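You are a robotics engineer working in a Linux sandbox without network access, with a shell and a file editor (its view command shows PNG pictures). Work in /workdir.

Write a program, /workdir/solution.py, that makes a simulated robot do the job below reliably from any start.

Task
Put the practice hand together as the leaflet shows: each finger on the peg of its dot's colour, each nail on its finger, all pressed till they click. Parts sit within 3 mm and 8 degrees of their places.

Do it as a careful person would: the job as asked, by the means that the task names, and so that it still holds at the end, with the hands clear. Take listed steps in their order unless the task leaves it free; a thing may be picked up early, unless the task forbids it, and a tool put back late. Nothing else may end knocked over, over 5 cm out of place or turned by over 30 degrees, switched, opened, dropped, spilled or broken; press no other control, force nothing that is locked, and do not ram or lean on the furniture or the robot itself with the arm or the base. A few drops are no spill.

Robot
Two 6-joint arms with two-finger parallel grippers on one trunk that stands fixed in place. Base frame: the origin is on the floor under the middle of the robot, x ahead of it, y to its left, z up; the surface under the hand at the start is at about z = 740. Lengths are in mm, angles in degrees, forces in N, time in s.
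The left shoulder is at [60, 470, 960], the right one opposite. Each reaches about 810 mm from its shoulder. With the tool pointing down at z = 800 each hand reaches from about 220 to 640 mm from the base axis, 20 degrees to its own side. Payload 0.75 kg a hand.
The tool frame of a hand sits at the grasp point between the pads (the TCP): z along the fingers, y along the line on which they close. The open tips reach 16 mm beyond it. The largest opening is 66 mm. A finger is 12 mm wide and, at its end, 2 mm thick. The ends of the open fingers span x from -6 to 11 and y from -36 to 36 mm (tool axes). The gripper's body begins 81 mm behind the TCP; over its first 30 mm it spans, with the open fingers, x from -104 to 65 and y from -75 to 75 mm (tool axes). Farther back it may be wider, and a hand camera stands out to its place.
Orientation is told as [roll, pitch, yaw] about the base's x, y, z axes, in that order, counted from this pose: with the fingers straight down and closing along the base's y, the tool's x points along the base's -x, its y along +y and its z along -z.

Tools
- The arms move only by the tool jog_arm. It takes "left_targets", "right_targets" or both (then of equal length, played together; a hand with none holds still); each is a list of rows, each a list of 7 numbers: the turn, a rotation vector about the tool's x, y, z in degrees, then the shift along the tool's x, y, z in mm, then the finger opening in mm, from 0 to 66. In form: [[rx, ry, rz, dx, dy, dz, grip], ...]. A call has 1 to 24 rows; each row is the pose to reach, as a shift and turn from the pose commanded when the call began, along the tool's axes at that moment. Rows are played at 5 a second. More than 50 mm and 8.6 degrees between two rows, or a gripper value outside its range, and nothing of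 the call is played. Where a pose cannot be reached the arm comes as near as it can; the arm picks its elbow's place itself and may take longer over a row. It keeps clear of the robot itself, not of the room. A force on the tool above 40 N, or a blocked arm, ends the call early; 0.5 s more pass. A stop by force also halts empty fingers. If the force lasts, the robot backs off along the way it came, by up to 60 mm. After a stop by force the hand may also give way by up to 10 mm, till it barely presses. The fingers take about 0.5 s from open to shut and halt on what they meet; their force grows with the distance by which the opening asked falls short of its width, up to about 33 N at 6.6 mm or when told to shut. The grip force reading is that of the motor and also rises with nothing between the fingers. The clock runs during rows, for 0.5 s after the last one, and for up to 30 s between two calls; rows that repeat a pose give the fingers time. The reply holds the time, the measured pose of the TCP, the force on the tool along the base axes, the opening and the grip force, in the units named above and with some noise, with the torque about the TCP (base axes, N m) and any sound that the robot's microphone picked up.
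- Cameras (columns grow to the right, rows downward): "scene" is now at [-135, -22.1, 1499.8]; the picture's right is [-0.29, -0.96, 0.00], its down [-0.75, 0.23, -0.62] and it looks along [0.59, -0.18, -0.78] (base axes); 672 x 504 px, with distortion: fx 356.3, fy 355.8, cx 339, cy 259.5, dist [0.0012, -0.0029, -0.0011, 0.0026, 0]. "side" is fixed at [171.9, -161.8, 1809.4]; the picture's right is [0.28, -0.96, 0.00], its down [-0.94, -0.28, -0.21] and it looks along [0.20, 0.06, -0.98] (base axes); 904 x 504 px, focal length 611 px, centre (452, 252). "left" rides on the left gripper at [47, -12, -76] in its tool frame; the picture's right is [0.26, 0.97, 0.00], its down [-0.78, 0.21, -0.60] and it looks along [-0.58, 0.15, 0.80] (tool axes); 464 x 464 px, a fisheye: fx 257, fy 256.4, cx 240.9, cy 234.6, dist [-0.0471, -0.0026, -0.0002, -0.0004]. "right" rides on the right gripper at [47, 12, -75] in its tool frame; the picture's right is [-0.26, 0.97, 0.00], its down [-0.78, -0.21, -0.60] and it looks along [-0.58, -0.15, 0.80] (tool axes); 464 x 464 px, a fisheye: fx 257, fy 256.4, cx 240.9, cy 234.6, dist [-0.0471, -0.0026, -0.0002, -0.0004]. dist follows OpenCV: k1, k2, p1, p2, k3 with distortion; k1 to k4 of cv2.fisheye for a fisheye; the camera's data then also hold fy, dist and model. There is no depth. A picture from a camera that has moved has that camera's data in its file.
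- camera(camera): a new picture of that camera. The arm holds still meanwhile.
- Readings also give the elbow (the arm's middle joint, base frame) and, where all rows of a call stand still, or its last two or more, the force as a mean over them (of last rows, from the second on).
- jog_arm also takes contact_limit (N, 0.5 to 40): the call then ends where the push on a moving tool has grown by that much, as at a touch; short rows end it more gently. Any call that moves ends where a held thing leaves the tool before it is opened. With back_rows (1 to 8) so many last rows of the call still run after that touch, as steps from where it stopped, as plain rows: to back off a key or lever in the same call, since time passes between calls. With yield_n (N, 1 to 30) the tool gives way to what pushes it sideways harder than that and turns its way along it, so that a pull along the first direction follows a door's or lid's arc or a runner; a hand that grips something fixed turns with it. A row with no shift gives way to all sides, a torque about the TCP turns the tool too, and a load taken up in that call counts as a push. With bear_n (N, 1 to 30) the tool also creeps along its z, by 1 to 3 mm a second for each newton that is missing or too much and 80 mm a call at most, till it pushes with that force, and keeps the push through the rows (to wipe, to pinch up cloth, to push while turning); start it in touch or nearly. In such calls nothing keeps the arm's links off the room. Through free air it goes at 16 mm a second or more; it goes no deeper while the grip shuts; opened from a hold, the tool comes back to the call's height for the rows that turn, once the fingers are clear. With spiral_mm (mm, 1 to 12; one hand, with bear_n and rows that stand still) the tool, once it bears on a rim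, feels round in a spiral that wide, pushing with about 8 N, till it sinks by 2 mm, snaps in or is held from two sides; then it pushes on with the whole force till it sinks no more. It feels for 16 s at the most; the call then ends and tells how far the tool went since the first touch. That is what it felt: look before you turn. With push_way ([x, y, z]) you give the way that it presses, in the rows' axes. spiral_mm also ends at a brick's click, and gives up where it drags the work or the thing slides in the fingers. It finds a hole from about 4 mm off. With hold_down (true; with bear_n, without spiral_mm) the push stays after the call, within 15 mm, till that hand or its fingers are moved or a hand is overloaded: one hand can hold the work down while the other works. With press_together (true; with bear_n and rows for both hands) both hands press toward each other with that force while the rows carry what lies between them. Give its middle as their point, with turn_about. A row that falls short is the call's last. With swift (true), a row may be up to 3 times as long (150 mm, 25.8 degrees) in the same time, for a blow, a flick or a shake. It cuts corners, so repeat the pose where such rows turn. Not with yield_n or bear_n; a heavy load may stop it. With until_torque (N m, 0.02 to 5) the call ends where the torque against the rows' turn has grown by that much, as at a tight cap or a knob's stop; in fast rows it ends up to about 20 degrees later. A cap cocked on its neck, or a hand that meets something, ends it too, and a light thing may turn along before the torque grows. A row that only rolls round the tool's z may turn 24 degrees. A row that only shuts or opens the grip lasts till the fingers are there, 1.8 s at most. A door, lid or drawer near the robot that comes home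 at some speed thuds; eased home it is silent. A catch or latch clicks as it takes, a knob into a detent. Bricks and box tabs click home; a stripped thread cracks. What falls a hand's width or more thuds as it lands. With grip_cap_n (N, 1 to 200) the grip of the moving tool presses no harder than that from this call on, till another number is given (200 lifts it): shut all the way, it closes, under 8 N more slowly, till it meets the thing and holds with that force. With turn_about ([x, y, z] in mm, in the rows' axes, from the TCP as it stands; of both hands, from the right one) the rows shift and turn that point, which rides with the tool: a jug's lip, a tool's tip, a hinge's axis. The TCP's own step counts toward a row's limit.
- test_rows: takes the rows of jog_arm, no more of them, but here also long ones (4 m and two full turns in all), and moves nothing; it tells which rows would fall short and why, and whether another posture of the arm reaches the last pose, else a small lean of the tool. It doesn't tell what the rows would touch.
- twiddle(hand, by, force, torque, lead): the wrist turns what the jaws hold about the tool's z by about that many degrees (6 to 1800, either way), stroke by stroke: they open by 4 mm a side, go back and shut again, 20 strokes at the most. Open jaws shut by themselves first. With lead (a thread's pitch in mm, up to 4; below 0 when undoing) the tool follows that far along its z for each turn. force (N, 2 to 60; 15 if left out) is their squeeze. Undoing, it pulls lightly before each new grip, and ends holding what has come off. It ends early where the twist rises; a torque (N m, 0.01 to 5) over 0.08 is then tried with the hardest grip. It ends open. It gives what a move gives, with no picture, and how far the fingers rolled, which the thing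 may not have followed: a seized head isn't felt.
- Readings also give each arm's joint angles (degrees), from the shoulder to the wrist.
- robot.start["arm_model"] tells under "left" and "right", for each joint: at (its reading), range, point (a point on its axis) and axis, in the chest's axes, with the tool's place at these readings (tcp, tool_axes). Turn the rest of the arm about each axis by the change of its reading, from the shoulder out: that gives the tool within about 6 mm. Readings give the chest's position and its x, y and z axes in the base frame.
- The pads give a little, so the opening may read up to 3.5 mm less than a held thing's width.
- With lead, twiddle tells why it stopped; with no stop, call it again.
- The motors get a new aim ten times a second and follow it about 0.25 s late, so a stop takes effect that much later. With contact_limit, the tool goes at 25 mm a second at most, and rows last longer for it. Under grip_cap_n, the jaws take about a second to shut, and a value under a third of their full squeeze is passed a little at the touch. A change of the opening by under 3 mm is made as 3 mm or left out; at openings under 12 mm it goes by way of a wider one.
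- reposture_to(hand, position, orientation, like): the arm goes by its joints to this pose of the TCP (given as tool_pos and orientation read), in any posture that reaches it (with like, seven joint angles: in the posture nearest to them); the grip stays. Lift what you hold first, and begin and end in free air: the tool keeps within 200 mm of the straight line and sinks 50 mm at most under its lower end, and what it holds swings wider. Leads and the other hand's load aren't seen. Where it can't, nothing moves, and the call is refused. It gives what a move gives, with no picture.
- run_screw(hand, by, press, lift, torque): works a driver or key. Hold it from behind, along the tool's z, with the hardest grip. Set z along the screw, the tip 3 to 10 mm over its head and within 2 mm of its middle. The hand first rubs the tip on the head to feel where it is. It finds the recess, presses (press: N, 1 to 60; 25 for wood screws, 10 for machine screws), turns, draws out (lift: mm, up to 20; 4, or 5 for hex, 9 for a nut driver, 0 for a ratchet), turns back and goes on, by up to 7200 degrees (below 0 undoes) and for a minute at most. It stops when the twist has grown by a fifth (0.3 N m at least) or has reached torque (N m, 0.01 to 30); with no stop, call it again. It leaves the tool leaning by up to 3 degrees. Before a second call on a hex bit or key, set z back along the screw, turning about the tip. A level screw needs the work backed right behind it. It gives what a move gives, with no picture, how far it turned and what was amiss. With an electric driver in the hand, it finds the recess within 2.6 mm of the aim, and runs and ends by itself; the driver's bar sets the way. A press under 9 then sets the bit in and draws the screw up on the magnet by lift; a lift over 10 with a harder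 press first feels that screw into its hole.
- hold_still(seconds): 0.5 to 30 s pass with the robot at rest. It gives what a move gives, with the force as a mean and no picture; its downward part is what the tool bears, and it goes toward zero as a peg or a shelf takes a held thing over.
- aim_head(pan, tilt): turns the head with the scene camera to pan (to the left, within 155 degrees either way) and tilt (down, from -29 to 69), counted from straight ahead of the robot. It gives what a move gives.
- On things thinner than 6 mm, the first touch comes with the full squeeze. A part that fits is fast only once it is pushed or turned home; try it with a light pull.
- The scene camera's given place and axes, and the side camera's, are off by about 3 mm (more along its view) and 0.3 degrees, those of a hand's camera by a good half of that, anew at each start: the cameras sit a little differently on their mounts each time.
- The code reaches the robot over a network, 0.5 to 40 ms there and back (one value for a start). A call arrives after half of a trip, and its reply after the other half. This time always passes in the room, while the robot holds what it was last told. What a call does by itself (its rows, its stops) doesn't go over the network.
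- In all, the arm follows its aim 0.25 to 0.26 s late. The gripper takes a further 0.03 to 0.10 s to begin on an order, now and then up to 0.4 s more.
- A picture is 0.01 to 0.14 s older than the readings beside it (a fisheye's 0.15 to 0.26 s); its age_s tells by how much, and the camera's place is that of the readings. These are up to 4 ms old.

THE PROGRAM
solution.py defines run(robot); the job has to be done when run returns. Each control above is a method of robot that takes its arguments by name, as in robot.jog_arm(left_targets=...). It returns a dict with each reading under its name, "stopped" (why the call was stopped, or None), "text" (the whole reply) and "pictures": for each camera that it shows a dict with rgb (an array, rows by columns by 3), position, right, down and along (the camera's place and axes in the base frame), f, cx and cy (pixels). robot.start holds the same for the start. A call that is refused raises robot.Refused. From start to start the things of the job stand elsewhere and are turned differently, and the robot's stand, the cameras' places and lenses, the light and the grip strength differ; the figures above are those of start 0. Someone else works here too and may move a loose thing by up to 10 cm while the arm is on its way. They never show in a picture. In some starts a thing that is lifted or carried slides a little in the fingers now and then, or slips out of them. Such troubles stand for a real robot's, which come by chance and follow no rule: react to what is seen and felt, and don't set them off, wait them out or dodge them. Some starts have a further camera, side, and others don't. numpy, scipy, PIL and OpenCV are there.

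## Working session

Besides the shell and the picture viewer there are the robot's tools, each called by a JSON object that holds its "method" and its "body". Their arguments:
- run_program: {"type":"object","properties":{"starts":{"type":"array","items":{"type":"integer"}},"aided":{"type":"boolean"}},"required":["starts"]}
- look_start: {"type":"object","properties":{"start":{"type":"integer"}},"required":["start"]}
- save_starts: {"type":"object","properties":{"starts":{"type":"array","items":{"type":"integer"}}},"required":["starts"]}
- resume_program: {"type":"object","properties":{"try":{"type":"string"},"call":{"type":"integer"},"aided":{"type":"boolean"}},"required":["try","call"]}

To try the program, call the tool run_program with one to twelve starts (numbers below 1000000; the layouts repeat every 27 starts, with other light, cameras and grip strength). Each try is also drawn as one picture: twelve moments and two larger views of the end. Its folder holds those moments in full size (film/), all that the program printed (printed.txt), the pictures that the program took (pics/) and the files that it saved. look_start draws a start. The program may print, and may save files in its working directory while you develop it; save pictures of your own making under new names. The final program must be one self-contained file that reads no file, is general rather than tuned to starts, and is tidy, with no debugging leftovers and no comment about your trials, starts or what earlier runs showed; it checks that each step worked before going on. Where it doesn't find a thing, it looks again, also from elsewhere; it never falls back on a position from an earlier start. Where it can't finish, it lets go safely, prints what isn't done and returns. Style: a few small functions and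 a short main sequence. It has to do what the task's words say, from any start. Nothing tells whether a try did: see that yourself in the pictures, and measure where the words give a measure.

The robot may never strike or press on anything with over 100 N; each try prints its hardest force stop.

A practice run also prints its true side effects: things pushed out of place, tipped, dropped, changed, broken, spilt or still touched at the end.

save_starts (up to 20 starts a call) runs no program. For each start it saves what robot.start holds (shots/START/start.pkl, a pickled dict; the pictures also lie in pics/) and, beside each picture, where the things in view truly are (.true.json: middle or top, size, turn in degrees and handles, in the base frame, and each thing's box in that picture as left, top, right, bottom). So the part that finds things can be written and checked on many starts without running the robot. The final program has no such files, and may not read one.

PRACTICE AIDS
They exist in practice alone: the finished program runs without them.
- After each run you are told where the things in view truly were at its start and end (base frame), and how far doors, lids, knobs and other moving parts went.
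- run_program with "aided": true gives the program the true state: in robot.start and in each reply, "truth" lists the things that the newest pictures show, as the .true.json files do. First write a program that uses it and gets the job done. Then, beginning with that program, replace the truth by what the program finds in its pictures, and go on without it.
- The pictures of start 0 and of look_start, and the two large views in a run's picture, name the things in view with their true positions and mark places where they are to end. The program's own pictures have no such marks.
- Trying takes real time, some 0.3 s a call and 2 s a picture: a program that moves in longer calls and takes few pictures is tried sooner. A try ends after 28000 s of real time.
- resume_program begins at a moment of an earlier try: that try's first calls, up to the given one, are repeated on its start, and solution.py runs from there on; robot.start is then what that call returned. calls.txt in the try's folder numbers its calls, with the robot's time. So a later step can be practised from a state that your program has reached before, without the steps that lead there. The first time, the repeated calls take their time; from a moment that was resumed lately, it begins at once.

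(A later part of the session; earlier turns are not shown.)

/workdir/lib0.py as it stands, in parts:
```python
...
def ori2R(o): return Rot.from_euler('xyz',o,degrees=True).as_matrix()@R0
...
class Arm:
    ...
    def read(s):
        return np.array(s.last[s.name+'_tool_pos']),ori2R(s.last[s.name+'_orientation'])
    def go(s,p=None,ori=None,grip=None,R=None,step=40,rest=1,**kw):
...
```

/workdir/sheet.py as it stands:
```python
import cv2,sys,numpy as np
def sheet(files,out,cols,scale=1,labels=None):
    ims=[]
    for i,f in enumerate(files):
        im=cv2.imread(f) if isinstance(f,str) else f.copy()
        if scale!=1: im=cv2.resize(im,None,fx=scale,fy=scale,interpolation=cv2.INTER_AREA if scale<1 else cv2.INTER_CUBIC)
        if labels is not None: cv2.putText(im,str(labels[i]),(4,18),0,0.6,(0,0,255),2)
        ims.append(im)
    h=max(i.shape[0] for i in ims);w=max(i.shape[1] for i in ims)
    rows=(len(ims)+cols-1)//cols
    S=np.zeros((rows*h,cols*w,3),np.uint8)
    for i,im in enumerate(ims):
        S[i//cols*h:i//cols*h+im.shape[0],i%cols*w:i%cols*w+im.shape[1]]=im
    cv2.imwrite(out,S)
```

View /workdir/view/a.png

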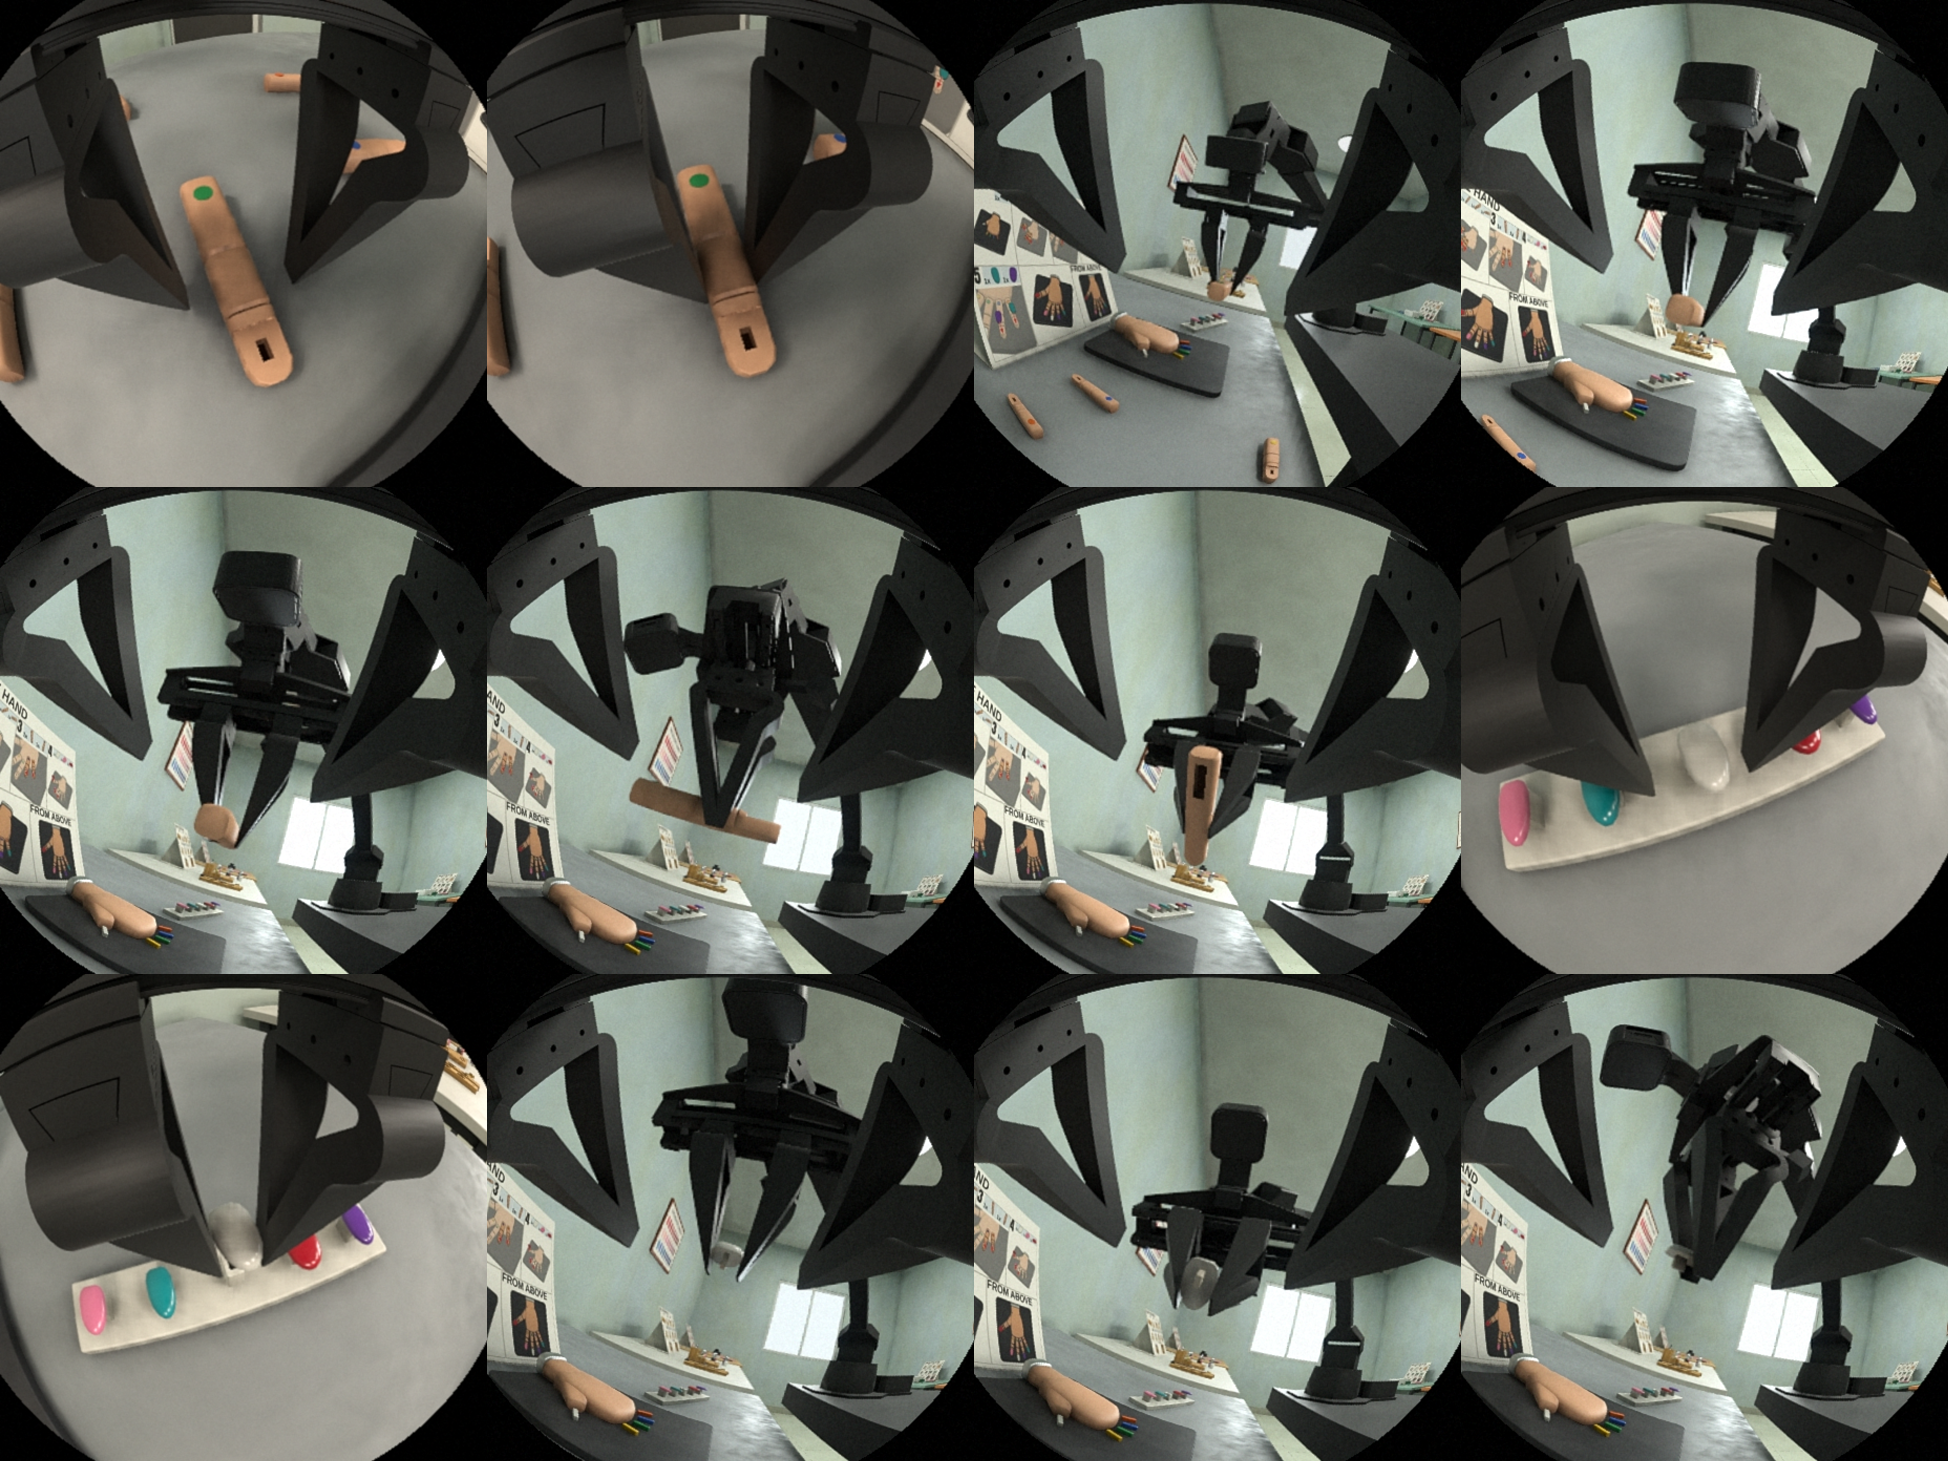

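```bash
cd /workdir; cat > vis.py <<'E'
import numpy as np, cv2, pickle
from sheet import sheet
def load(f,c=None):
    r=pickle.load(open(f,'rb')); P=r['pictures']; return P[c] if c else list(P.values())[0]
def crop(im,cx,cy,h,s,flip=True,gain=1):
    if flip: im=im[::-1,::-1]
    c=cv2.getRectSubPix(np.ascontiguousarray(im),(2*h,2*h),(cx,cy))
    c=np.clip(c.astype(float)*gain,0,255).astype(np.uint8)
    return cv2.resize(c,None,fx=s,fy=s,interpolation=cv2.INTER_CUBIC)
E
python3 -c "
from vis import *
L=lambda n,d='005':cv2.imread(f'runs/{d}_start0/{n}.png')
ims=[crop(L('e3'),208,305,80,4,gain=1.5),crop(L('e4'),218,300,64,5,gain=1.5),crop(L('e2'),205,320,32,10,gain=1.5),crop(L('e5'),228,270,32,10,gain=2),crop(L('e6'),217,296,32,10,gain=2),crop(L('hand3','004'),230,270,80,4,gain=1.5)]
sheet(ims,'view/a.png',3)"
```

```text
(no output)
```

View /workdir/view/a.png

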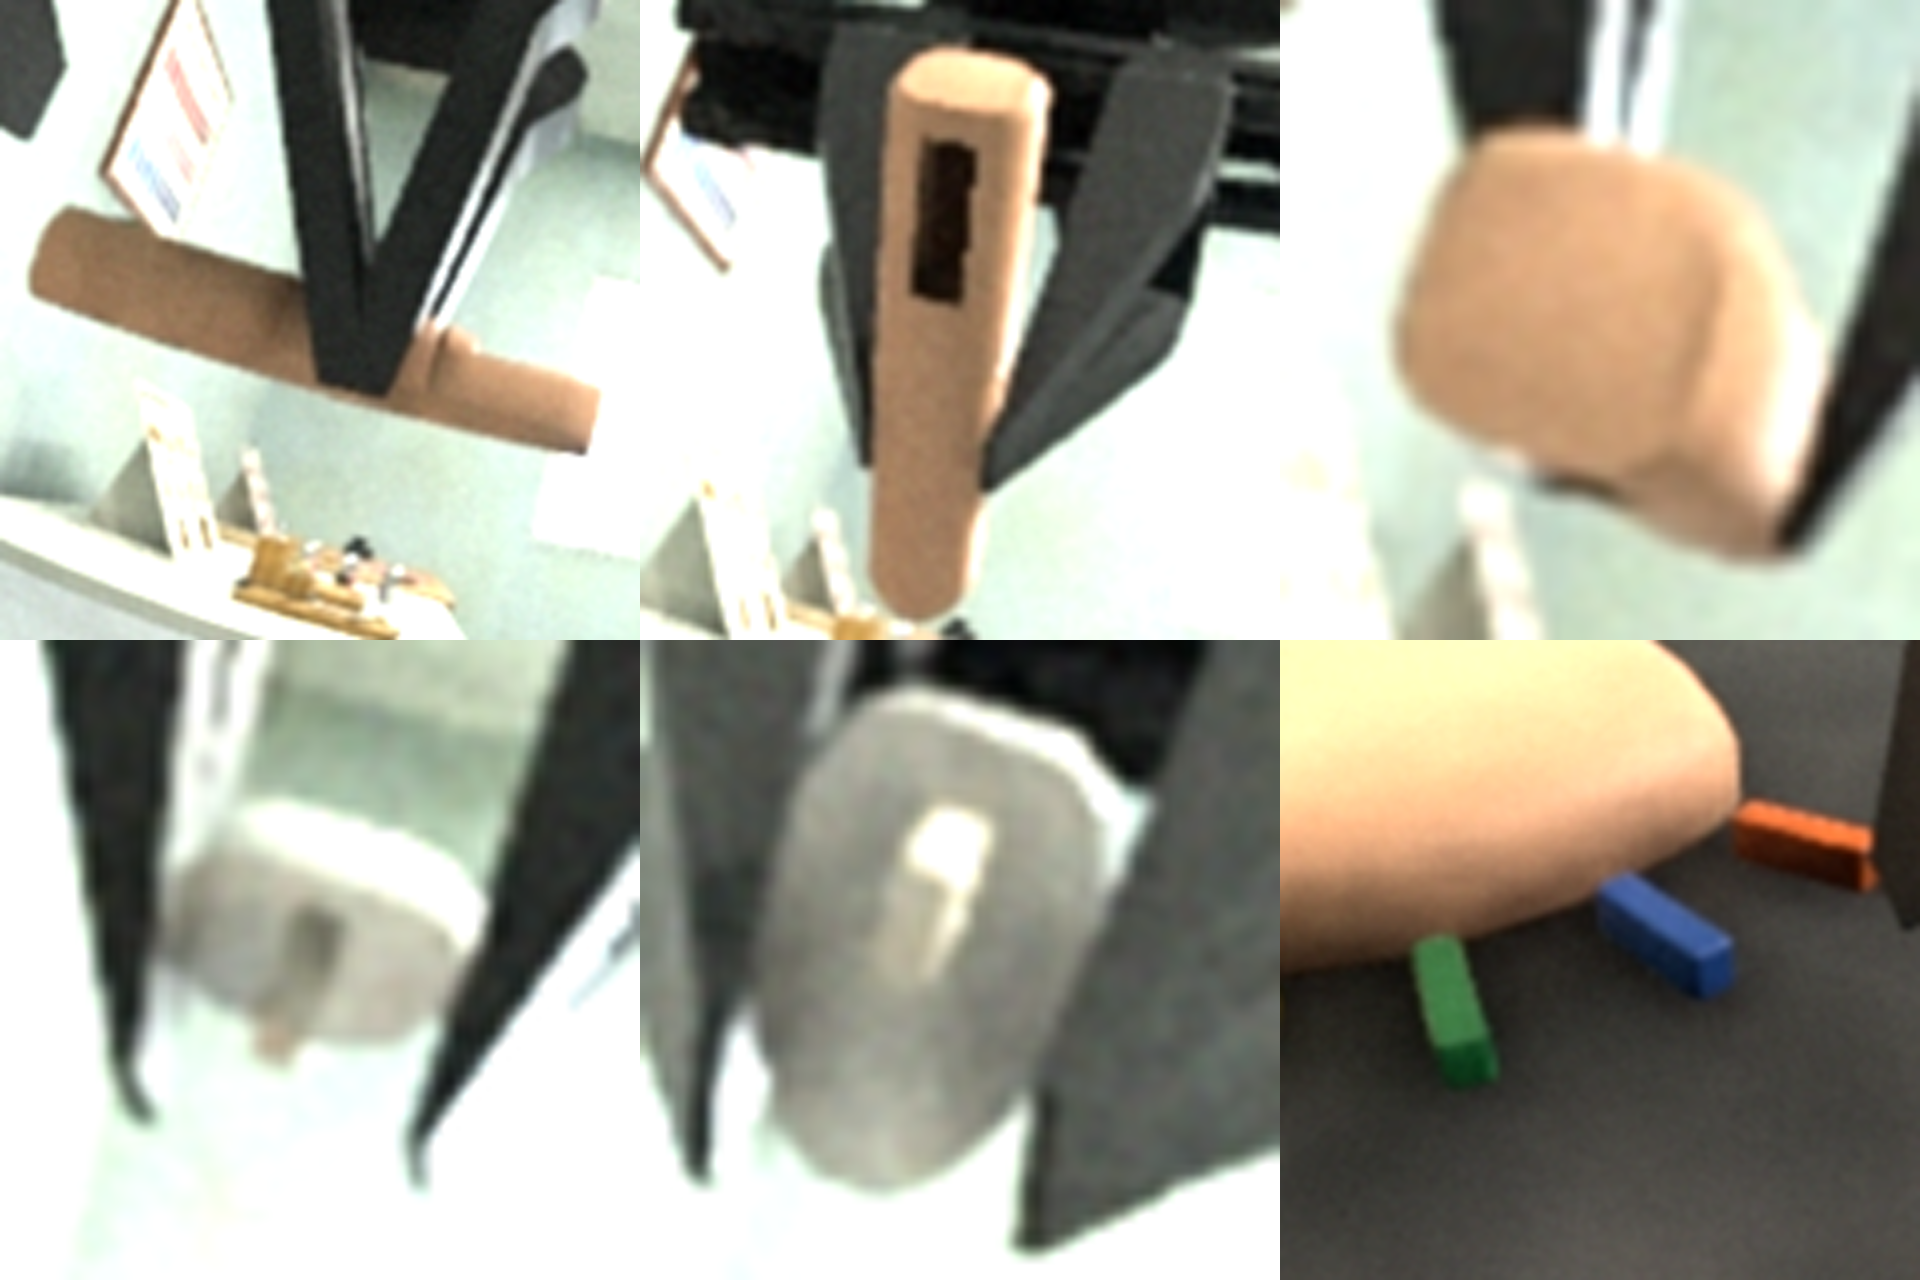

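```bash
cd /workdir; cat > kin.py <<'E'
import numpy as np
from scipy.spatial.transform import Rotation as Rot
JO=[0,1,3,4,5,6]
def rotv(v):
    v=np.asarray(v,float);a=np.linalg.norm(v)
    if a<1e-12: return np.eye(3)
    k=v/a;K=np.array([[0,-k[2],k[1]],[k[2],0,-k[0]],[-k[1],k[0],0]])
    return np.eye(3)+np.sin(a)*K+(1-np.cos(a))*K@K
def logR(R): return Rot.from_matrix(R).as_rotvec()
def T(R,p):
    M=np.eye(4);M[:3,:3]=R;M[:3,3]=p;return M
class Kin:
    def __init__(s,start,name):
        m=start['arm_model'][name];c=np.array(start['chest position']);A=np.array(start['chest axes']).T
        s.q0=np.radians(m['at'])[JO];s.pt=(np.array(m['point'])@A.T+c)[JO];ax=(np.array(m['axis'])@A.T)[JO];s.ax=ax/np.linalg.norm(ax,axis=1)[:,None]
        s.rng=np.radians(m['range'])[JO]
        s.T0=T(Rot.from_matrix(A@np.array(m['tool_axes']).T).as_matrix(),A@np.array(m['tcp'])+c)
    def fk(s,q,jac=False):
        M=np.eye(4);P=[];W=[]
        for i in range(6):
            P.append(M[:3,:3]@s.pt[i]+M[:3,3]);W.append(M[:3,:3]@s.ax[i])
            R=rotv(s.ax[i]*(q[i]-s.q0[i]));M=M@T(R,s.pt[i]-R@s.pt[i])
        M=M@s.T0
        if not jac: return M
        W=np.array(W);return M,np.vstack([np.cross(W,M[:3,3]-np.array(P)).T,W.T])
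    def ik(s,M,q):
        q=np.array(q,float)
        for _ in range(40):
            F,J=s.fk(q,True);e=np.r_[M[:3,3]-F[:3,3],200*logR(M[:3,:3]@F[:3,:3].T)]
            if np.linalg.norm(e)<1e-3: break
            J[3:]*=200;d=np.linalg.solve(J.T@J+1.0*np.eye(6),J.T@e);q+=d*min(1,0.4/np.abs(d).max())
        return q
E
cat lib0.py > solution.py; cat >> solution.py <<'E'
def run(robot):
    R=Arm(robot,'right');L=Arm(robot,'left')
    log=[]
    rng=np.random.default_rng(0)
    def pic(tag,A=R):
        robot.hold_still(seconds=0.5)
        r=robot.camera(camera=A.name); log.append(dict(tag=tag,pic=r['pictures'][A.name],last={k:v for k,v in A.last.items() if k not in('pictures',)},cmd=(A.p.copy(),A.R.copy())))
    T={t['name']:t for t in robot.start['truth']}
    bx,by,_=T['practice hand base']['centre']
    c=np.array([bx-10,by,760])
    R.go([bx-50,by,900],[0,0,0])
    for yaw in [0,-30,-60,-100,-60,0,30,60,100,140,180]:
        for k in range(4):
            ori=[rng.uniform(-12,12),rng.uniform(-20,15),yaw+rng.uniform(-10,10)]
            p=c+[rng.uniform(-40,30),rng.uniform(-50,50),rng.uniform(60,130)]
            R.go(p,ori);pic('base')
    R.go([bx-50,by,900],[0,0,90]);R.go([bx-50,by,900],[0,0,0])
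    # small steps
    R.go([bx-60,by,830],[0,0,0]);pic('step')
    for ax in range(3):
        for d in [2]*6+[-2]*12+[2]*6:
            p=R.p.copy();p[ax]+=d;R.go(p,rest=0);pic('step')
    pickle.dump(dict(log=log,start={k:v for k,v in robot.start.items() if k!='pictures'}),open('log.pkl','wb'))
E
```

```text
(no output)
```

{"method": "run_program", "body": {"starts": [0,4,10], "aided": true}}

```text
start 0: the program ran to its end; ended at 251 s after 354 calls; force stops 0; side effects: none; picture: runs/006_start0/film.png
truly, at the start (base frame, mm): practice thumb middle [382.0, 206.0, 748.0], turned -125.0 degrees; red false nail middle [409.0, -522.0, 768.0], turned -54.0 degrees; practice index finger middle [270.0, 56.0, 748.0], turned -163.0 degrees; pink false nail middle [454.0, -412.0, 768.0], turned -92.0 degrees; practice middle finger middle [381.0, 16.0, 748.0], turned -10.0 degrees; white false nail middle [423.0, -486.0, 768.0], turned -108.0 degrees; practice ring finger middle [505.0, 28.0, 748.0], turned 61.0 degrees; purple false nail middle [393.0, -559.0, 768.0], turned -124.0 degrees; practice little finger middle [536.0, 139.0, 748.0], turned 41.0 degrees; teal false nail middle [439.0, -448.0, 768.0], turned -140.0 degrees; practice hand base middle [470.0, -200.0, 766.0], turned -90.0 degrees; practice hand leaflet middle [727.0, -102.0, 873.0], turned -89.0 degrees
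truly, at the end (base frame, mm): practice thumb middle [382.0, 206.0, 748.0], turned -125.0 degrees; red false nail middle [409.0, -522.0, 768.0], turned -54.0 degrees; practice index finger middle [270.0, 56.0, 748.0], turned -163.0 degrees; pink false nail middle [454.0, -412.0, 768.0], turned -92.0 degrees; practice middle finger middle [381.0, 16.0, 748.0], turned -10.0 degrees; white false nail middle [423.0, -486.0, 768.0], turned -108.0 degrees; practice ring finger middle [505.0, 28.0, 748.0], turned 61.0 degrees; purple false nail middle [393.0, -559.0, 768.0], turned -124.0 degrees; practice little finger middle [536.0, 139.0, 748.0], turned 41.0 degrees; teal false nail middle [439.0, -448.0, 768.0], turned -140.0 degrees; practice hand base middle [470.0, -200.0, 766.0], turned -90.0 degrees; nail holder middle [429.0, -488.0, 755.0], turned -112.0 degrees; practice hand leaflet middle [727.0, -102.0, 873.0], turned -89.0 degrees

start 4: the program ran to its end; ended at 243 s after 354 calls; force stops 0; side effects: none; picture: runs/006_start4/film.png
truly, at the start (base frame, mm): practice thumb middle [284.0, 144.0, 748.0], turned 180.0 degrees; red false nail middle [282.0, -490.0, 768.0], turned -39.0 degrees; practice index finger middle [477.0, 283.0, 748.0], turned -57.0 degrees; pink false nail middle [295.0, -372.0, 768.0], turned -77.0 degrees; practice middle finger middle [235.0, -100.0, 748.0], turned -153.0 degrees; white false nail middle [285.0, -451.0, 768.0], turned -93.0 degrees; practice ring finger middle [422.0, 98.0, 748.0], turned 115.0 degrees; purple false nail middle [276.0, -529.0, 768.0], turned -109.0 degrees; practice little finger middle [435.0, -21.0, 748.0], turned 99.0 degrees; teal false nail middle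 [291.0, -410.0, 768.0], turned -125.0 degrees; practice hand base middle [420.0, -200.0, 766.0], turned -90.0 degrees
truly, at the end (base frame, mm): practice thumb middle [284.0, 144.0, 748.0], turned 180.0 degrees; red false nail middle [282.0, -490.0, 768.0], turned -39.0 degrees; practice index finger middle [477.0, 283.0, 748.0], turned -57.0 degrees; pink false nail middle [295.0, -372.0, 768.0], turned -77.0 degrees; practice middle finger middle [235.0, -100.0, 748.0], turned -153.0 degrees; white false nail middle [285.0, -451.0, 768.0], turned -93.0 degrees; practice ring finger middle [422.0, 98.0, 748.0], turned 115.0 degrees; purple false nail middle [276.0, -529.0, 768.0], turned -109.0 degrees; practice little finger middle [435.0, -21.0, 748.0], turned 99.0 degrees; teal false nail middle [291.0, -410.0, 768.0], turned -125.0 degrees; practice hand base middle [420.0, -200.0, 766.0], turned -90.0 degrees; nail holder middle [291.0, -451.0, 755.0], turned -97.0 degrees; practice hand leaflet middle [696.0, -95.0, 873.0], turned -100.0 degrees

start 10: the program ran to its end; ended at 255 s after 354 calls; force stops 0; side effects: none; picture: runs/006_start10/film.png
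truly, at the start (base frame, mm): practice thumb middle [462.0, -66.0, 748.0], turned -90.0 degrees; red false nail middle [354.0, -639.0, 768.0], turned -16.0 degrees; practice index finger middle [593.0, 63.0, 748.0], turned 9.0 degrees; pink false nail middle [321.0, -524.0, 768.0], turned -54.0 degrees; practice middle finger middle [398.0, 49.0, 748.0], turned -2.0 degrees; white false nail middle [342.0, -601.0, 768.0], turned -70.0 degrees; practice ring finger middle [551.0, -126.0, 748.0], turned -78.0 degrees; purple false nail middle [364.0, -677.0, 768.0], turned -86.0 degrees; practice little finger middle [415.0, 171.0, 748.0], turned 50.0 degrees; teal false nail middle [332.0, -562.0, 768.0], turned -102.0 degrees; practice hand base middle [420.0, -300.0, 766.0], turned -90.0 degrees
truly, at the end (base frame, mm): practice thumb middle [462.0, -66.0, 748.0], turned -90.0 degrees; red false nail middle [354.0, -639.0, 768.0], turned -16.0 degrees; practice index finger middle [593.0, 63.0, 748.0], turned 9.0 degrees; pink false nail middle [321.0, -524.0, 768.0], turned -54.0 degrees; practice middle finger middle [398.0, 49.0, 748.0], turned -2.0 degrees; white false nail middle [342.0, -601.0, 768.0], turned -70.0 degrees; practice ring finger middle [551.0, -126.0, 748.0], turned -78.0 degrees; purple false nail middle [364.0, -677.0, 768.0], turned -86.0 degrees; practice little finger middle [415.0, 171.0, 748.0], turned 50.0 degrees; teal false nail middle [332.0, -562.0, 768.0], turned -102.0 degrees; practice hand base middle [420.0, -300.0, 766.0], turned -90.0 degrees; nail holder middle [348.0, -599.0, 755.0], turned -74.0 degrees; practice hand leaflet middle [716.0, -418.0, 873.0], turned -99.0 degrees
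```

```bash
cd /workdir; cat > an1.py <<'E'
import pickle,numpy as np
from kin import *
from lib0 import ori2R
np.set_printoptions(precision=2,suppress=True,linewidth=200)
for s in (0,):
    D=pickle.load(open(f'runs/006_start{s}/log.pkl','rb'));K=Kin(D['start'],'right')
    for i,e in enumerate(D['log']):
        l=e['last'];q=np.radians(l['right_joint angles'])[JO]
        M=T(ori2R(l['right_orientation']),l['right_tool_pos']);C=T(e['cmd'][1],e['cmd'][0])
        qr=K.ik(M,q);qc=K.ik(C,q)
        if i%5==0 and e['tag']=='base' or e['tag']=='step' and i%2==0: print(e['tag'],np.degrees(qr-q),'cmd-read',np.degrees(qc-qr),C[:3,3],M[:3,3]-C[:3,3], e['pic']['position']-M[:3,3]-M[:3,:3]@[47,12,-75])
E
python3 an1.py
```

```text
base [ 0.07  0.01  0.03 -0.09 -0.05  0.12] cmd-read [-0.2  -0.24  0.18 -0.58 -0.25  0.38] [ 421.16 -168.67  883.89] [-2.26  2.27 -1.29] [0.31 0.94 0.44]
base [ 0.04  0.02 -0.04  0.06 -0.07  0.03] cmd-read [ 0.26 -1.27  0.49 -0.79 -0.21  0.79] [ 470.5  -197.46  841.72] [-0.5  -0.44 -8.72] [0.49 1.02 0.73]
base [ 0.01 -0.09  0.06 -0.03 -0.02  0.07] cmd-read [ 0.28 -0.99  0.14 -0.35  0.4   0.68] [ 460.62 -220.13  867.04] [ 0.78 -0.77 -7.94] [1.02 1.24 0.49]
base [-0.04 -0.   -0.   -0.06  0.06 -0.03] cmd-read [ 0.16 -1.07  0.33 -0.51 -0.5   0.53] [ 480.45 -151.88  887.  ] [-0.95 -0.92 -8.4 ] [0.74 0.59 0.92]
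base [ 0.03  0.07 -0.03  0.06  0.04 -0.04] cmd-read [ 0.02 -1.27  0.14 -0.7  -0.07 -0.02] [ 459.36 -224.11  836.92] [-2.96  0.21 -9.92] [0.44 1.26 0.83]
base [ 0.01  0.04 -0.03  0.01  0.03  0.04] cmd-read [ 0.2  -1.23  0.51 -0.67 -0.2   0.42] [ 465.68 -222.62  869.19] [-0.28  0.02 -8.19] [-0.31  0.54  0.2 ]
base [ 0.05 -0.02 -0.02 -0.    0.07 -0.05] cmd-read [-0.17 -1.31  0.73 -0.37 -0.88  0.06] [ 466.9  -178.54  831.69] [-2.9   1.74 -7.79] [-0.12  0.93  0.67]
base [-0.01  0.03 -0.12  0.1   0.06 -0.13] cmd-read [ 0.24 -1.29  0.97 -0.85 -0.7   0.95] [ 470.81 -241.22  847.66] [ 0.89  0.82 -6.06] [-0.51  0.26  0.17]
base [ 0.05  0.04 -0.   -0.1   0.08  0.17] cmd-read [ 0.16 -1.09  0.74 -0.42 -0.53  0.22] [ 453.69 -168.65  862.2 ] [ 0.81  0.15 -5.9 ] [0.74 0.09 0.47]
step [-0.03  0.04 -0.08 -0.01  0.04 -0.05] cmd-read [-0.01  0.73  0.02 -0.26 -0.2   0.13] [ 410. -200.  830.] [0.3 1.3 5.7] [0.29 1.15 0.45]
step [ 0.    0.03 -0.08  0.02  0.11 -0.04] cmd-read [-0.16  0.74 -0.67 -0.29  0.11 -0.1 ] [ 414. -200.  830.] [-3.   0.3  2.8] [0.38 1.11 0.54]
step [ 0.03  0.04  0.05  0.02 -0.03 -0.01] cmd-read [-0.2   0.62 -0.29 -0.28 -0.15 -0.14] [ 418. -200.  830.] [-2.2  1.3  3.6] [0.38 1.31 0.54]
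step [ 0.04 -0.03 -0.01  0.02 -0.1   0.01] cmd-read [-0.12  0.5  -0.24 -0.28 -0.08 -0.06] [ 422. -200.  830.] [-1.6  1.   2.9] [0.78 1.31 0.74]
step [ 0.01  0.01 -0.04  0.02 -0.02 -0.02] cmd-read [ 0.12 -0.05  0.7  -0.28 -0.47  0.28] [ 418. -200.  830.] [2.2 1.5 2.7] [0.5  1.19 0.44]
step [ 0.04  0.01 -0.03 -0.    0.01  0.02] cmd-read [ 0.2  -0.55  0.39 -0.27 -0.29  0.34] [ 414. -200.  830.] [ 0.6 -0.5 -2.6] [0.24 1.27 0.31]
step [ 0.    0.09 -0.06  0.01  0.07 -0.03] cmd-read [ 0.15 -1.02  0.5  -0.28 -0.44  0.31] [ 410. -200.  830.] [-0.3 -0.7 -5.7] [0.22 1.08 0.66]
step [-0.01  0.08 -0.06  0.02 -0.02 -0.06] cmd-read [ 0.09 -1.21  0.48 -0.29 -0.23  0.25] [ 406. -200.  830.] [-0.5 -0.2 -7.2] [0.12 0.98 0.96]
step [ 0.04 -0.    0.    0.03 -0.1  -0.02] cmd-read [ 0.16 -1.21  0.37 -0.29 -0.12  0.23] [ 402. -200.  830.] [-0.4 -0.8 -7.6] [0.5  1.2  0.96]
step [ 0.03  0.    0.01  0.04 -0.02 -0.03] cmd-read [ 0.19 -1.    0.22 -0.3  -0.17  0.27] [ 398. -200.  830.] [-0.8 -1.4 -6.6] [0.2  1.1  0.76]
step [-0.03  0.05 -0.03  0.05  0.03 -0.1 ] cmd-read [-0.07 -0.46 -0.5  -0.32  0.14  0.01] [ 402. -200.  830.] [-3.9 -1.2 -5.6] [0.33 1.13 0.81]
step [ 0.02  0.   -0.06  0.05  0.07 -0.04] cmd-read [-0.15  0.07 -0.43 -0.32  0.18 -0.16] [ 406. -200.  830.] [-2.8  0.4 -1.3] [0.56 1.17 0.53]
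step [ 0.01  0.06 -0.1   0.02  0.1  -0.03] cmd-read [-0.15  0.4  -0.26 -0.29  0.04 -0.09] [ 410. -200.  830.] [-1.7  1.2  2. ] [0.68 1.31 0.74]
step [ 0.06  0.1  -0.11  0.02  0.06  0.02] cmd-read [ 0.21  0.35 -0.24 -0.28  0.07  0.26] [ 410. -196.  830.] [ 0.1 -0.9  1.7] [0.38 1.01 0.54]
step [-0.04 -0.02  0.01  0.01 -0.03  0.02] cmd-read [ 0.11  0.46 -0.35 -0.28  0.07  0.16] [ 410. -192.  830.] [-0.7 -0.6  2.1] [0.28 1.11 0.44]
step [ 0.09  0.03 -0.08  0.01  0.   -0.05] cmd-read [ 0.08  0.41 -0.36 -0.28  0.14  0.23] [ 410. -188.  830.] [-0.8 -0.4  1.6] [0.5  1.09 0.54]
step [-0.01  0.08 -0.01  0.01 -0.01 -0.04] cmd-read [-0.33 -0.03  0.47 -0.28 -0.25 -0.17] [ 410. -192.  830.] [-0.5  3.9  1.8] [0.4  0.89 0.34]
step [ 0.03  0.09 -0.03 -0.04  0.01  0.13] cmd-read [-0.17 -0.44  0.58 -0.22 -0.38 -0.24] [ 410. -196.  830.] [-0.1  2.4 -0.9] [0.36 0.84 0.55]
step [-0.01  0.03 -0.08 -0.01  0.08  0.07] cmd-read [-0.14 -0.76  0.62 -0.25 -0.45 -0.19] [ 410. -200.  830.] [-0.6  1.8 -3.2] [0.07 0.98 0.25]
step [-0.02  0.02  0.02 -0.04  0.03  0.07] cmd-read [-0.24 -1.03  0.59 -0.23 -0.29 -0.21] [ 410. -204.  830.] [-1.2  2.2 -5.4] [0.56 1.03 0.5 ]
step [-0.03 -0.06  0.04  0.   -0.09 -0.07] cmd-read [-0.14 -1.23  0.53 -0.27 -0.26 -0.09] [ 410. -208.  830.] [-1.4  1.3 -7.1] [0.3  1.1  0.66]
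step [ 0.07 -0.02 -0.02 -0.01 -0.06  0.04] cmd-read [-0.17 -1.34  0.64 -0.26 -0.27 -0.11] [ 410. -212.  830.] [-1.1  1.7 -7.4] [0.5  0.7  0.66]
step [-0.   -0.04 -0.01 -0.    0.06 -0.04] cmd-read [ 0.03 -0.84 -0.12 -0.26 -0.    0.18] [ 410. -208.  830.] [-2.5 -1.2 -6.9] [0.62 1.08 0.56]
step [-0.01  0.04 -0.06  0.05  0.15  0.03] cmd-read [ 0.05 -0.45 -0.22 -0.32 -0.01  0.23] [ 410. -204.  830.] [-2.3 -1.1 -4.4] [0.38 0.94 0.37]
step [-0.02 -0.02 -0.04  0.05 -0.02 -0.08] cmd-read [ 0.08 -0.01 -0.32 -0.32  0.16  0.26] [ 410. -200.  830.] [-1.4 -0.7 -1.5] [0.61 1.33 0.43]
step [-0.06  0.01  0.02  0.08 -0.05 -0.13] cmd-read [ 0.02 -0.46 -0.06 -0.34 -0.02  0.21] [ 410. -200.  834.] [-1.7 -0.2 -3.8] [0.41 1.37 0.83]
step [-0.06  0.05 -0.05  0.03 -0.04 -0.1 ] cmd-read [ 0.01 -0.81 -0.18 -0.3   0.17  0.18] [ 410. -200.  838.] [-2.3 -0.8 -7. ] [0.45 1.31 0.91]
step [ 0.07  0.02 -0.06  0.04 -0.   -0.08] cmd-read [-0.01 -1.08 -0.27 -0.3   0.04  0.16] [ 410. -200.  842.] [-3.7 -1.6 -9.5] [0.62 1.12 0.86]
step [-0.06  0.05 -0.06  0.03 -0.02 -0.1 ] cmd-read [ 0.02 -0.61  0.03 -0.3  -0.25  0.18] [ 410. -200.  838.] [-2.  -0.6 -4.5] [0.15 1.31 0.61]
step [-0.05  0.05 -0.1   0.02  0.01 -0.08] cmd-read [ 0.   -0.2   0.26 -0.29 -0.38  0.16] [ 410. -200.  834.] [-0.6  0.6 -0.4] [0.18 0.9  0.77]
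step [-0.01  0.03  0.01  0.04 -0.02 -0.06] cmd-read [-0.03  0.24  0.33 -0.31 -0.25  0.14] [ 410. -200.  830.] [0.7 2.  3.3] [0.33 1.02 0.4 ]
step [-0.03  0.07 -0.15  0.06  0.06 -0.1 ] cmd-read [-0.01  0.32  0.46 -0.33 -0.32  0.17] [ 410. -200.  826.] [1.4 2.4 4.5] [0.06 1.15 0.26]
step [-0.02  0.05 -0.02  0.04 -0.   -0.07] cmd-read [-0.03  0.57  0.29 -0.31 -0.54  0.15] [ 410. -200.  822.] [0.4 1.7 5.7] [0.43 1.12 0.4 ]
step [-0.04  0.02 -0.08  0.07  0.04 -0.11] cmd-read [-0.    0.63  0.4  -0.33 -0.57  0.19] [ 410. -200.  818.] [1.1 2.1 6.6] [0.06 1.15 0.36]
step [-0.04  0.09 -0.12  0.05  0.05 -0.1 ] cmd-read [-0.    0.03  0.29 -0.31  0.    0.18] [ 410. -200.  822.] [1.  1.9 1.5] [0.13 1.02 0.5 ]
step [-0.03  0.09 -0.12  0.03  0.09 -0.08] cmd-read [-0.01 -0.4   0.13 -0.3  -0.05  0.15] [ 410. -200.  826.] [-0.8  0.6 -2.5] [0.28 1.2  0.57]
step [-0.01 -0.03 -0.02  0.04  0.   -0.06] cmd-read [-0.04 -0.7  -0.04 -0.3  -0.07  0.14] [ 410. -200.  830.] [-2.4 -0.4 -5.6] [0.65 1.11 0.61]
```

```bash
cd /workdir; cat lib0.py kin.py > solution.py; cat >> solution.py <<'E'
def run(robot):
    R=Arm(robot,'right');K=Kin(robot.start,'right')
    log=[]
    def qread():
        p,r=R.read();return K.ik(T(r,p),np.radians(R.last['right_joint angles'])[JO])
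    def play(qs,tag):
        C=T(R.R,R.p);rows=[]
        for q in qs:
            D=np.linalg.inv(C)@K.fk(q);rows.append([float(v) for v in [*np.degrees(logR(D[:3,:3])),*D[:3,3],R.grip]])
        R.last=robot.jog_arm(right_targets=rows);M=K.fk(qs[-1]);R.p,R.R=M[:3,3],M[:3,:3]
        log.append(dict(tag=tag,qc=np.degrees(qs[-1]),qr=np.degrees(qread()),F=R.last['right_force'],t=R.last['clock'],p=R.read()[0],pc=R.p))
    R.go([410,-200,830],[0,0,0],grip=15)
    q0=K.ik(T(R.R,R.p),qread())
    for j,st,n in [(0,.03,20),(1,.08,25),(2,.06,20),(3,.08,15),(4,.08,15),(5,.08,15)]:
        q=q0.copy()
        for d in [1]*n+[-1]*2*n+[1]*n:
            q=q.copy();q[j]+=np.radians(st*d);play([q],f'ramp{j}')
    rng=np.random.default_rng(0)
    lag=np.radians([.2,1.0,.55,.5,.4,.4])
    for name,per,a0,a1 in [('d1',1,2.5,.5),('d2',2,2,.5),('d3',2,1.5,.7),('d4',1,3,1),('d5',3,1.6,.6)]:
        for k in range(8):
            qt=q0+np.radians(rng.uniform(-.5,.5,6))
            n=22//per
            qs=[qt+lag*(-1)**i*(a0+(a1-a0)*i/(n-1)) for i in range(n) for _ in range(per)]+[qt]
            play(qs,name)
    for k in range(6): play([qt]*10,'hold')
    pickle.dump(log,open('log.pkl','wb'))
E
```

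```text
(no output)
```

{"method": "run_program", "body": {"starts": [0]}}

```text
start 0: the program crashed; ended at 326 s after 442 calls; force stops 0; side effects: none; picture: runs/007_start0/film.png
truly, at the start (base frame, mm): practice thumb middle [382.0, 206.0, 748.0], turned -125.0 degrees; red false nail middle [409.0, -522.0, 768.0], turned -54.0 degrees; practice index finger middle [270.0, 56.0, 748.0], turned -163.0 degrees; pink false nail middle [454.0, -412.0, 768.0], turned -92.0 degrees; practice middle finger middle [381.0, 16.0, 748.0], turned -10.0 degrees; white false nail middle [423.0, -486.0, 768.0], turned -108.0 degrees; practice ring finger middle [505.0, 28.0, 748.0], turned 61.0 degrees; purple false nail middle [393.0, -559.0, 768.0], turned -124.0 degrees; practice little finger middle [536.0, 139.0, 748.0], turned 41.0 degrees; teal false nail middle [439.0, -448.0, 768.0], turned -140.0 degrees; practice hand base middle [470.0, -200.0, 766.0], turned -90.0 degrees; practice hand leaflet middle [727.0, -102.0, 873.0], turned -89.0 degrees
truly, at the end (base frame, mm): practice thumb middle [382.0, 206.0, 748.0], turned -125.0 degrees; red false nail middle [409.0, -522.0, 768.0], turned -54.0 degrees; practice index finger middle [270.0, 56.0, 748.0], turned -163.0 degrees; pink false nail middle [454.0, -412.0, 768.0], turned -92.0 degrees; practice middle finger middle [381.0, 16.0, 748.0], turned -10.0 degrees; white false nail middle [423.0, -486.0, 768.0], turned -108.0 degrees; practice ring finger middle [505.0, 28.0, 748.0], turned 61.0 degrees; purple false nail middle [393.0, -559.0, 768.0], turned -124.0 degrees; practice little finger middle [536.0, 139.0, 748.0], turned 41.0 degrees; teal false nail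 middle [439.0, -448.0, 768.0], turned -140.0 degrees; practice hand base middle [470.0, -200.0, 766.0], turned -90.0 degrees; nail holder middle [429.0, -488.0, 755.0], turned -112.0 degrees; practice hand leaflet middle [727.0, -102.0, 873.0], turned -89.0 degrees
Traceback (most recent call last):
  File "solution.py", line 87, in run
    play(qs,name)
    ~~~~^^^^^^^^^
  File "solution.py", line 72, in play
    R.last=robot.jog_arm(right_targets=rows);M=K.fk(qs[-1]);R.p,R.R=M[:3,3],M[:3,:3]
           ~~~~~~~~~~~~~^^^^^^^^^^^^^^^^^^^^
Refused: row 2 steps farther than a row can; nothing moved
```

```bash
cd /workdir; sed -i "s/\[('d1',1,2.5,.5),('d2',2,2,.5),('d3',2,1.5,.7),('d4',1,3,1),('d5',3,1.6,.6)\]/[('d1',1,2.0,.5),('d2',2,1.8,.5),('d3',2,1.4,.7),('d4',1,2,1),('d5',3,1.5,.6)]/; s/lag=np.radians(\[.2,1.0,.55,.5,.4,.4\])/lag=np.radians([.2,1.0,-.55,.5,-.4,.4])/" solution.py; grep -n "lag=\|d1" solution.py
```

```text
81:    lag=np.radians([.2,1.0,-.55,.5,-.4,.4])
82:    for name,per,a0,a1 in [('d1',1,2.0,.5),('d2',2,1.8,.5),('d3',2,1.4,.7),('d4',1,2,1),('d5',3,1.5,.6)]:
```

{"method": "run_program", "body": {"starts": [0], "aided": true}}

```text
start 0: the program ran to its end; ended at 545 s after 487 calls; force stops 0; side effects: none; picture: runs/008_start0/film.png
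truly, at the start (base frame, mm): practice thumb middle [382.0, 206.0, 748.0], turned -125.0 degrees; red false nail middle [409.0, -522.0, 768.0], turned -54.0 degrees; practice index finger middle [270.0, 56.0, 748.0], turned -163.0 degrees; pink false nail middle [454.0, -412.0, 768.0], turned -92.0 degrees; practice middle finger middle [381.0, 16.0, 748.0], turned -10.0 degrees; white false nail middle [423.0, -486.0, 768.0], turned -108.0 degrees; practice ring finger middle [505.0, 28.0, 748.0], turned 61.0 degrees; purple false nail middle [393.0, -559.0, 768.0], turned -124.0 degrees; practice little finger middle [536.0, 139.0, 748.0], turned 41.0 degrees; teal false nail middle [439.0, -448.0, 768.0], turned -140.0 degrees; practice hand base middle [470.0, -200.0, 766.0], turned -90.0 degrees; practice hand leaflet middle [727.0, -102.0, 873.0], turned -89.0 degrees
truly, at the end (base frame, mm): practice thumb middle [382.0, 206.0, 748.0], turned -125.0 degrees; red false nail middle [409.0, -522.0, 768.0], turned -54.0 degrees; practice index finger middle [270.0, 56.0, 748.0], turned -163.0 degrees; pink false nail middle [454.0, -412.0, 768.0], turned -92.0 degrees; practice middle finger middle [381.0, 16.0, 748.0], turned -10.0 degrees; white false nail middle [423.0, -486.0, 768.0], turned -108.0 degrees; practice ring finger middle [505.0, 28.0, 748.0], turned 61.0 degrees; purple false nail middle [393.0, -559.0, 768.0], turned -124.0 degrees; practice little finger middle [536.0, 139.0, 748.0], turned 41.0 degrees; teal false nail middle [439.0, -448.0, 768.0], turned -140.0 degrees; practice hand base middle [470.0, -200.0, 766.0], turned -90.0 degrees; nail holder middle [429.0, -488.0, 755.0], turned -112.0 degrees; practice hand leaflet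 middle [727.0, -102.0, 873.0], turned -89.0 degrees
```

```bash
cd /workdir; python3 -c "import matplotlib; print(matplotlib.__version__)"; cat > an2.py <<'E'
import pickle,numpy as np,cv2
np.set_printoptions(precision=2,suppress=True,linewidth=200)
L=pickle.load(open('runs/008_start0/log.pkl','rb'))
S=np.full((800,1200,3),255,np.uint8)
for j in range(6):
    E=[e for e in L if e['tag']==f'ramp{j}']
    c=np.array([e['qc'][j] for e in E]);r=np.array([e['qr'][j] for e in E]);m=c.mean();h=(c.max()-m)*1.1
    ox,oy=j%3*400,j//3*400
    P=np.c_[ox+200+(c-m)/h*200,oy+200-(r-m)/h*200].astype(np.int32)
    cv2.line(S,(ox,oy+400),(ox+400,oy),(200,200,200));cv2.polylines(S,[P],False,(255,0,0))
    for p in P: cv2.circle(S,tuple(int(v) for v in p),2,(0,0,255),-1)
    cv2.putText(S,f'j{j} +-{h:.2f}',(ox+5,oy+20),0,.6,(0,0,0))
cv2.imwrite('view/a.png',S)
for t in ['d1','d2','d3','d4','d5','hold']:
    E=[e for e in L if e['tag']==t]
    d=np.array([e['qc']-e['qr'] for e in E]);p=np.array([e['p']-e['pc'] for e in E])
    print(t,d.mean(0),d.std(0),p.mean(0),p.std(0))
E
python3 an2.py
```

```text
d1 [-0.01 -0.44  0.19 -0.36 -0.24  0.21] [0.1  0.09 0.21 0.09 0.18 0.18] [-1.17  0.47 -2.55] [0.63 1.05 1.52]
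d2 [-0.01 -0.48  0.26 -0.46  0.    0.22] [0.11 0.15 0.26 0.15 0.21 0.15] [-0.41  1.45 -2.56] [1.11 0.9  0.5 ]
d3 [-0.01 -0.46  0.29 -0.47 -0.07  0.15] [0.13 0.11 0.12 0.1  0.05 0.19] [-0.47  1.49 -2.31] [0.92 0.78 0.53]
d4 [-0.03 -0.32  0.05 -0.26 -0.03  0.28] [0.06 0.08 0.2  0.05 0.15 0.07] [-0.99  0.44 -2.23] [0.8  0.54 0.82]
d5 [-0.01 -0.37  0.24 -0.49 -0.08  0.15] [0.07 0.15 0.13 0.09 0.14 0.13] [-0.57  1.4  -1.83] [0.83 0.64 1.05]
hold [-0.01 -0.36  0.26 -0.37 -0.2   0.06] [0.01 0.01 0.02 0.   0.03 0.01] [-0.6   1.01 -1.65] [0.   0.09 0.17]Traceback (most recent call last):
  File "<string>", line 1, in <module>
    import matplotlib; print(matplotlib.__version__)
    ^^^^^^^^^^^^^^^^^
ModuleNotFoundError: No module named 'matplotlib'
```

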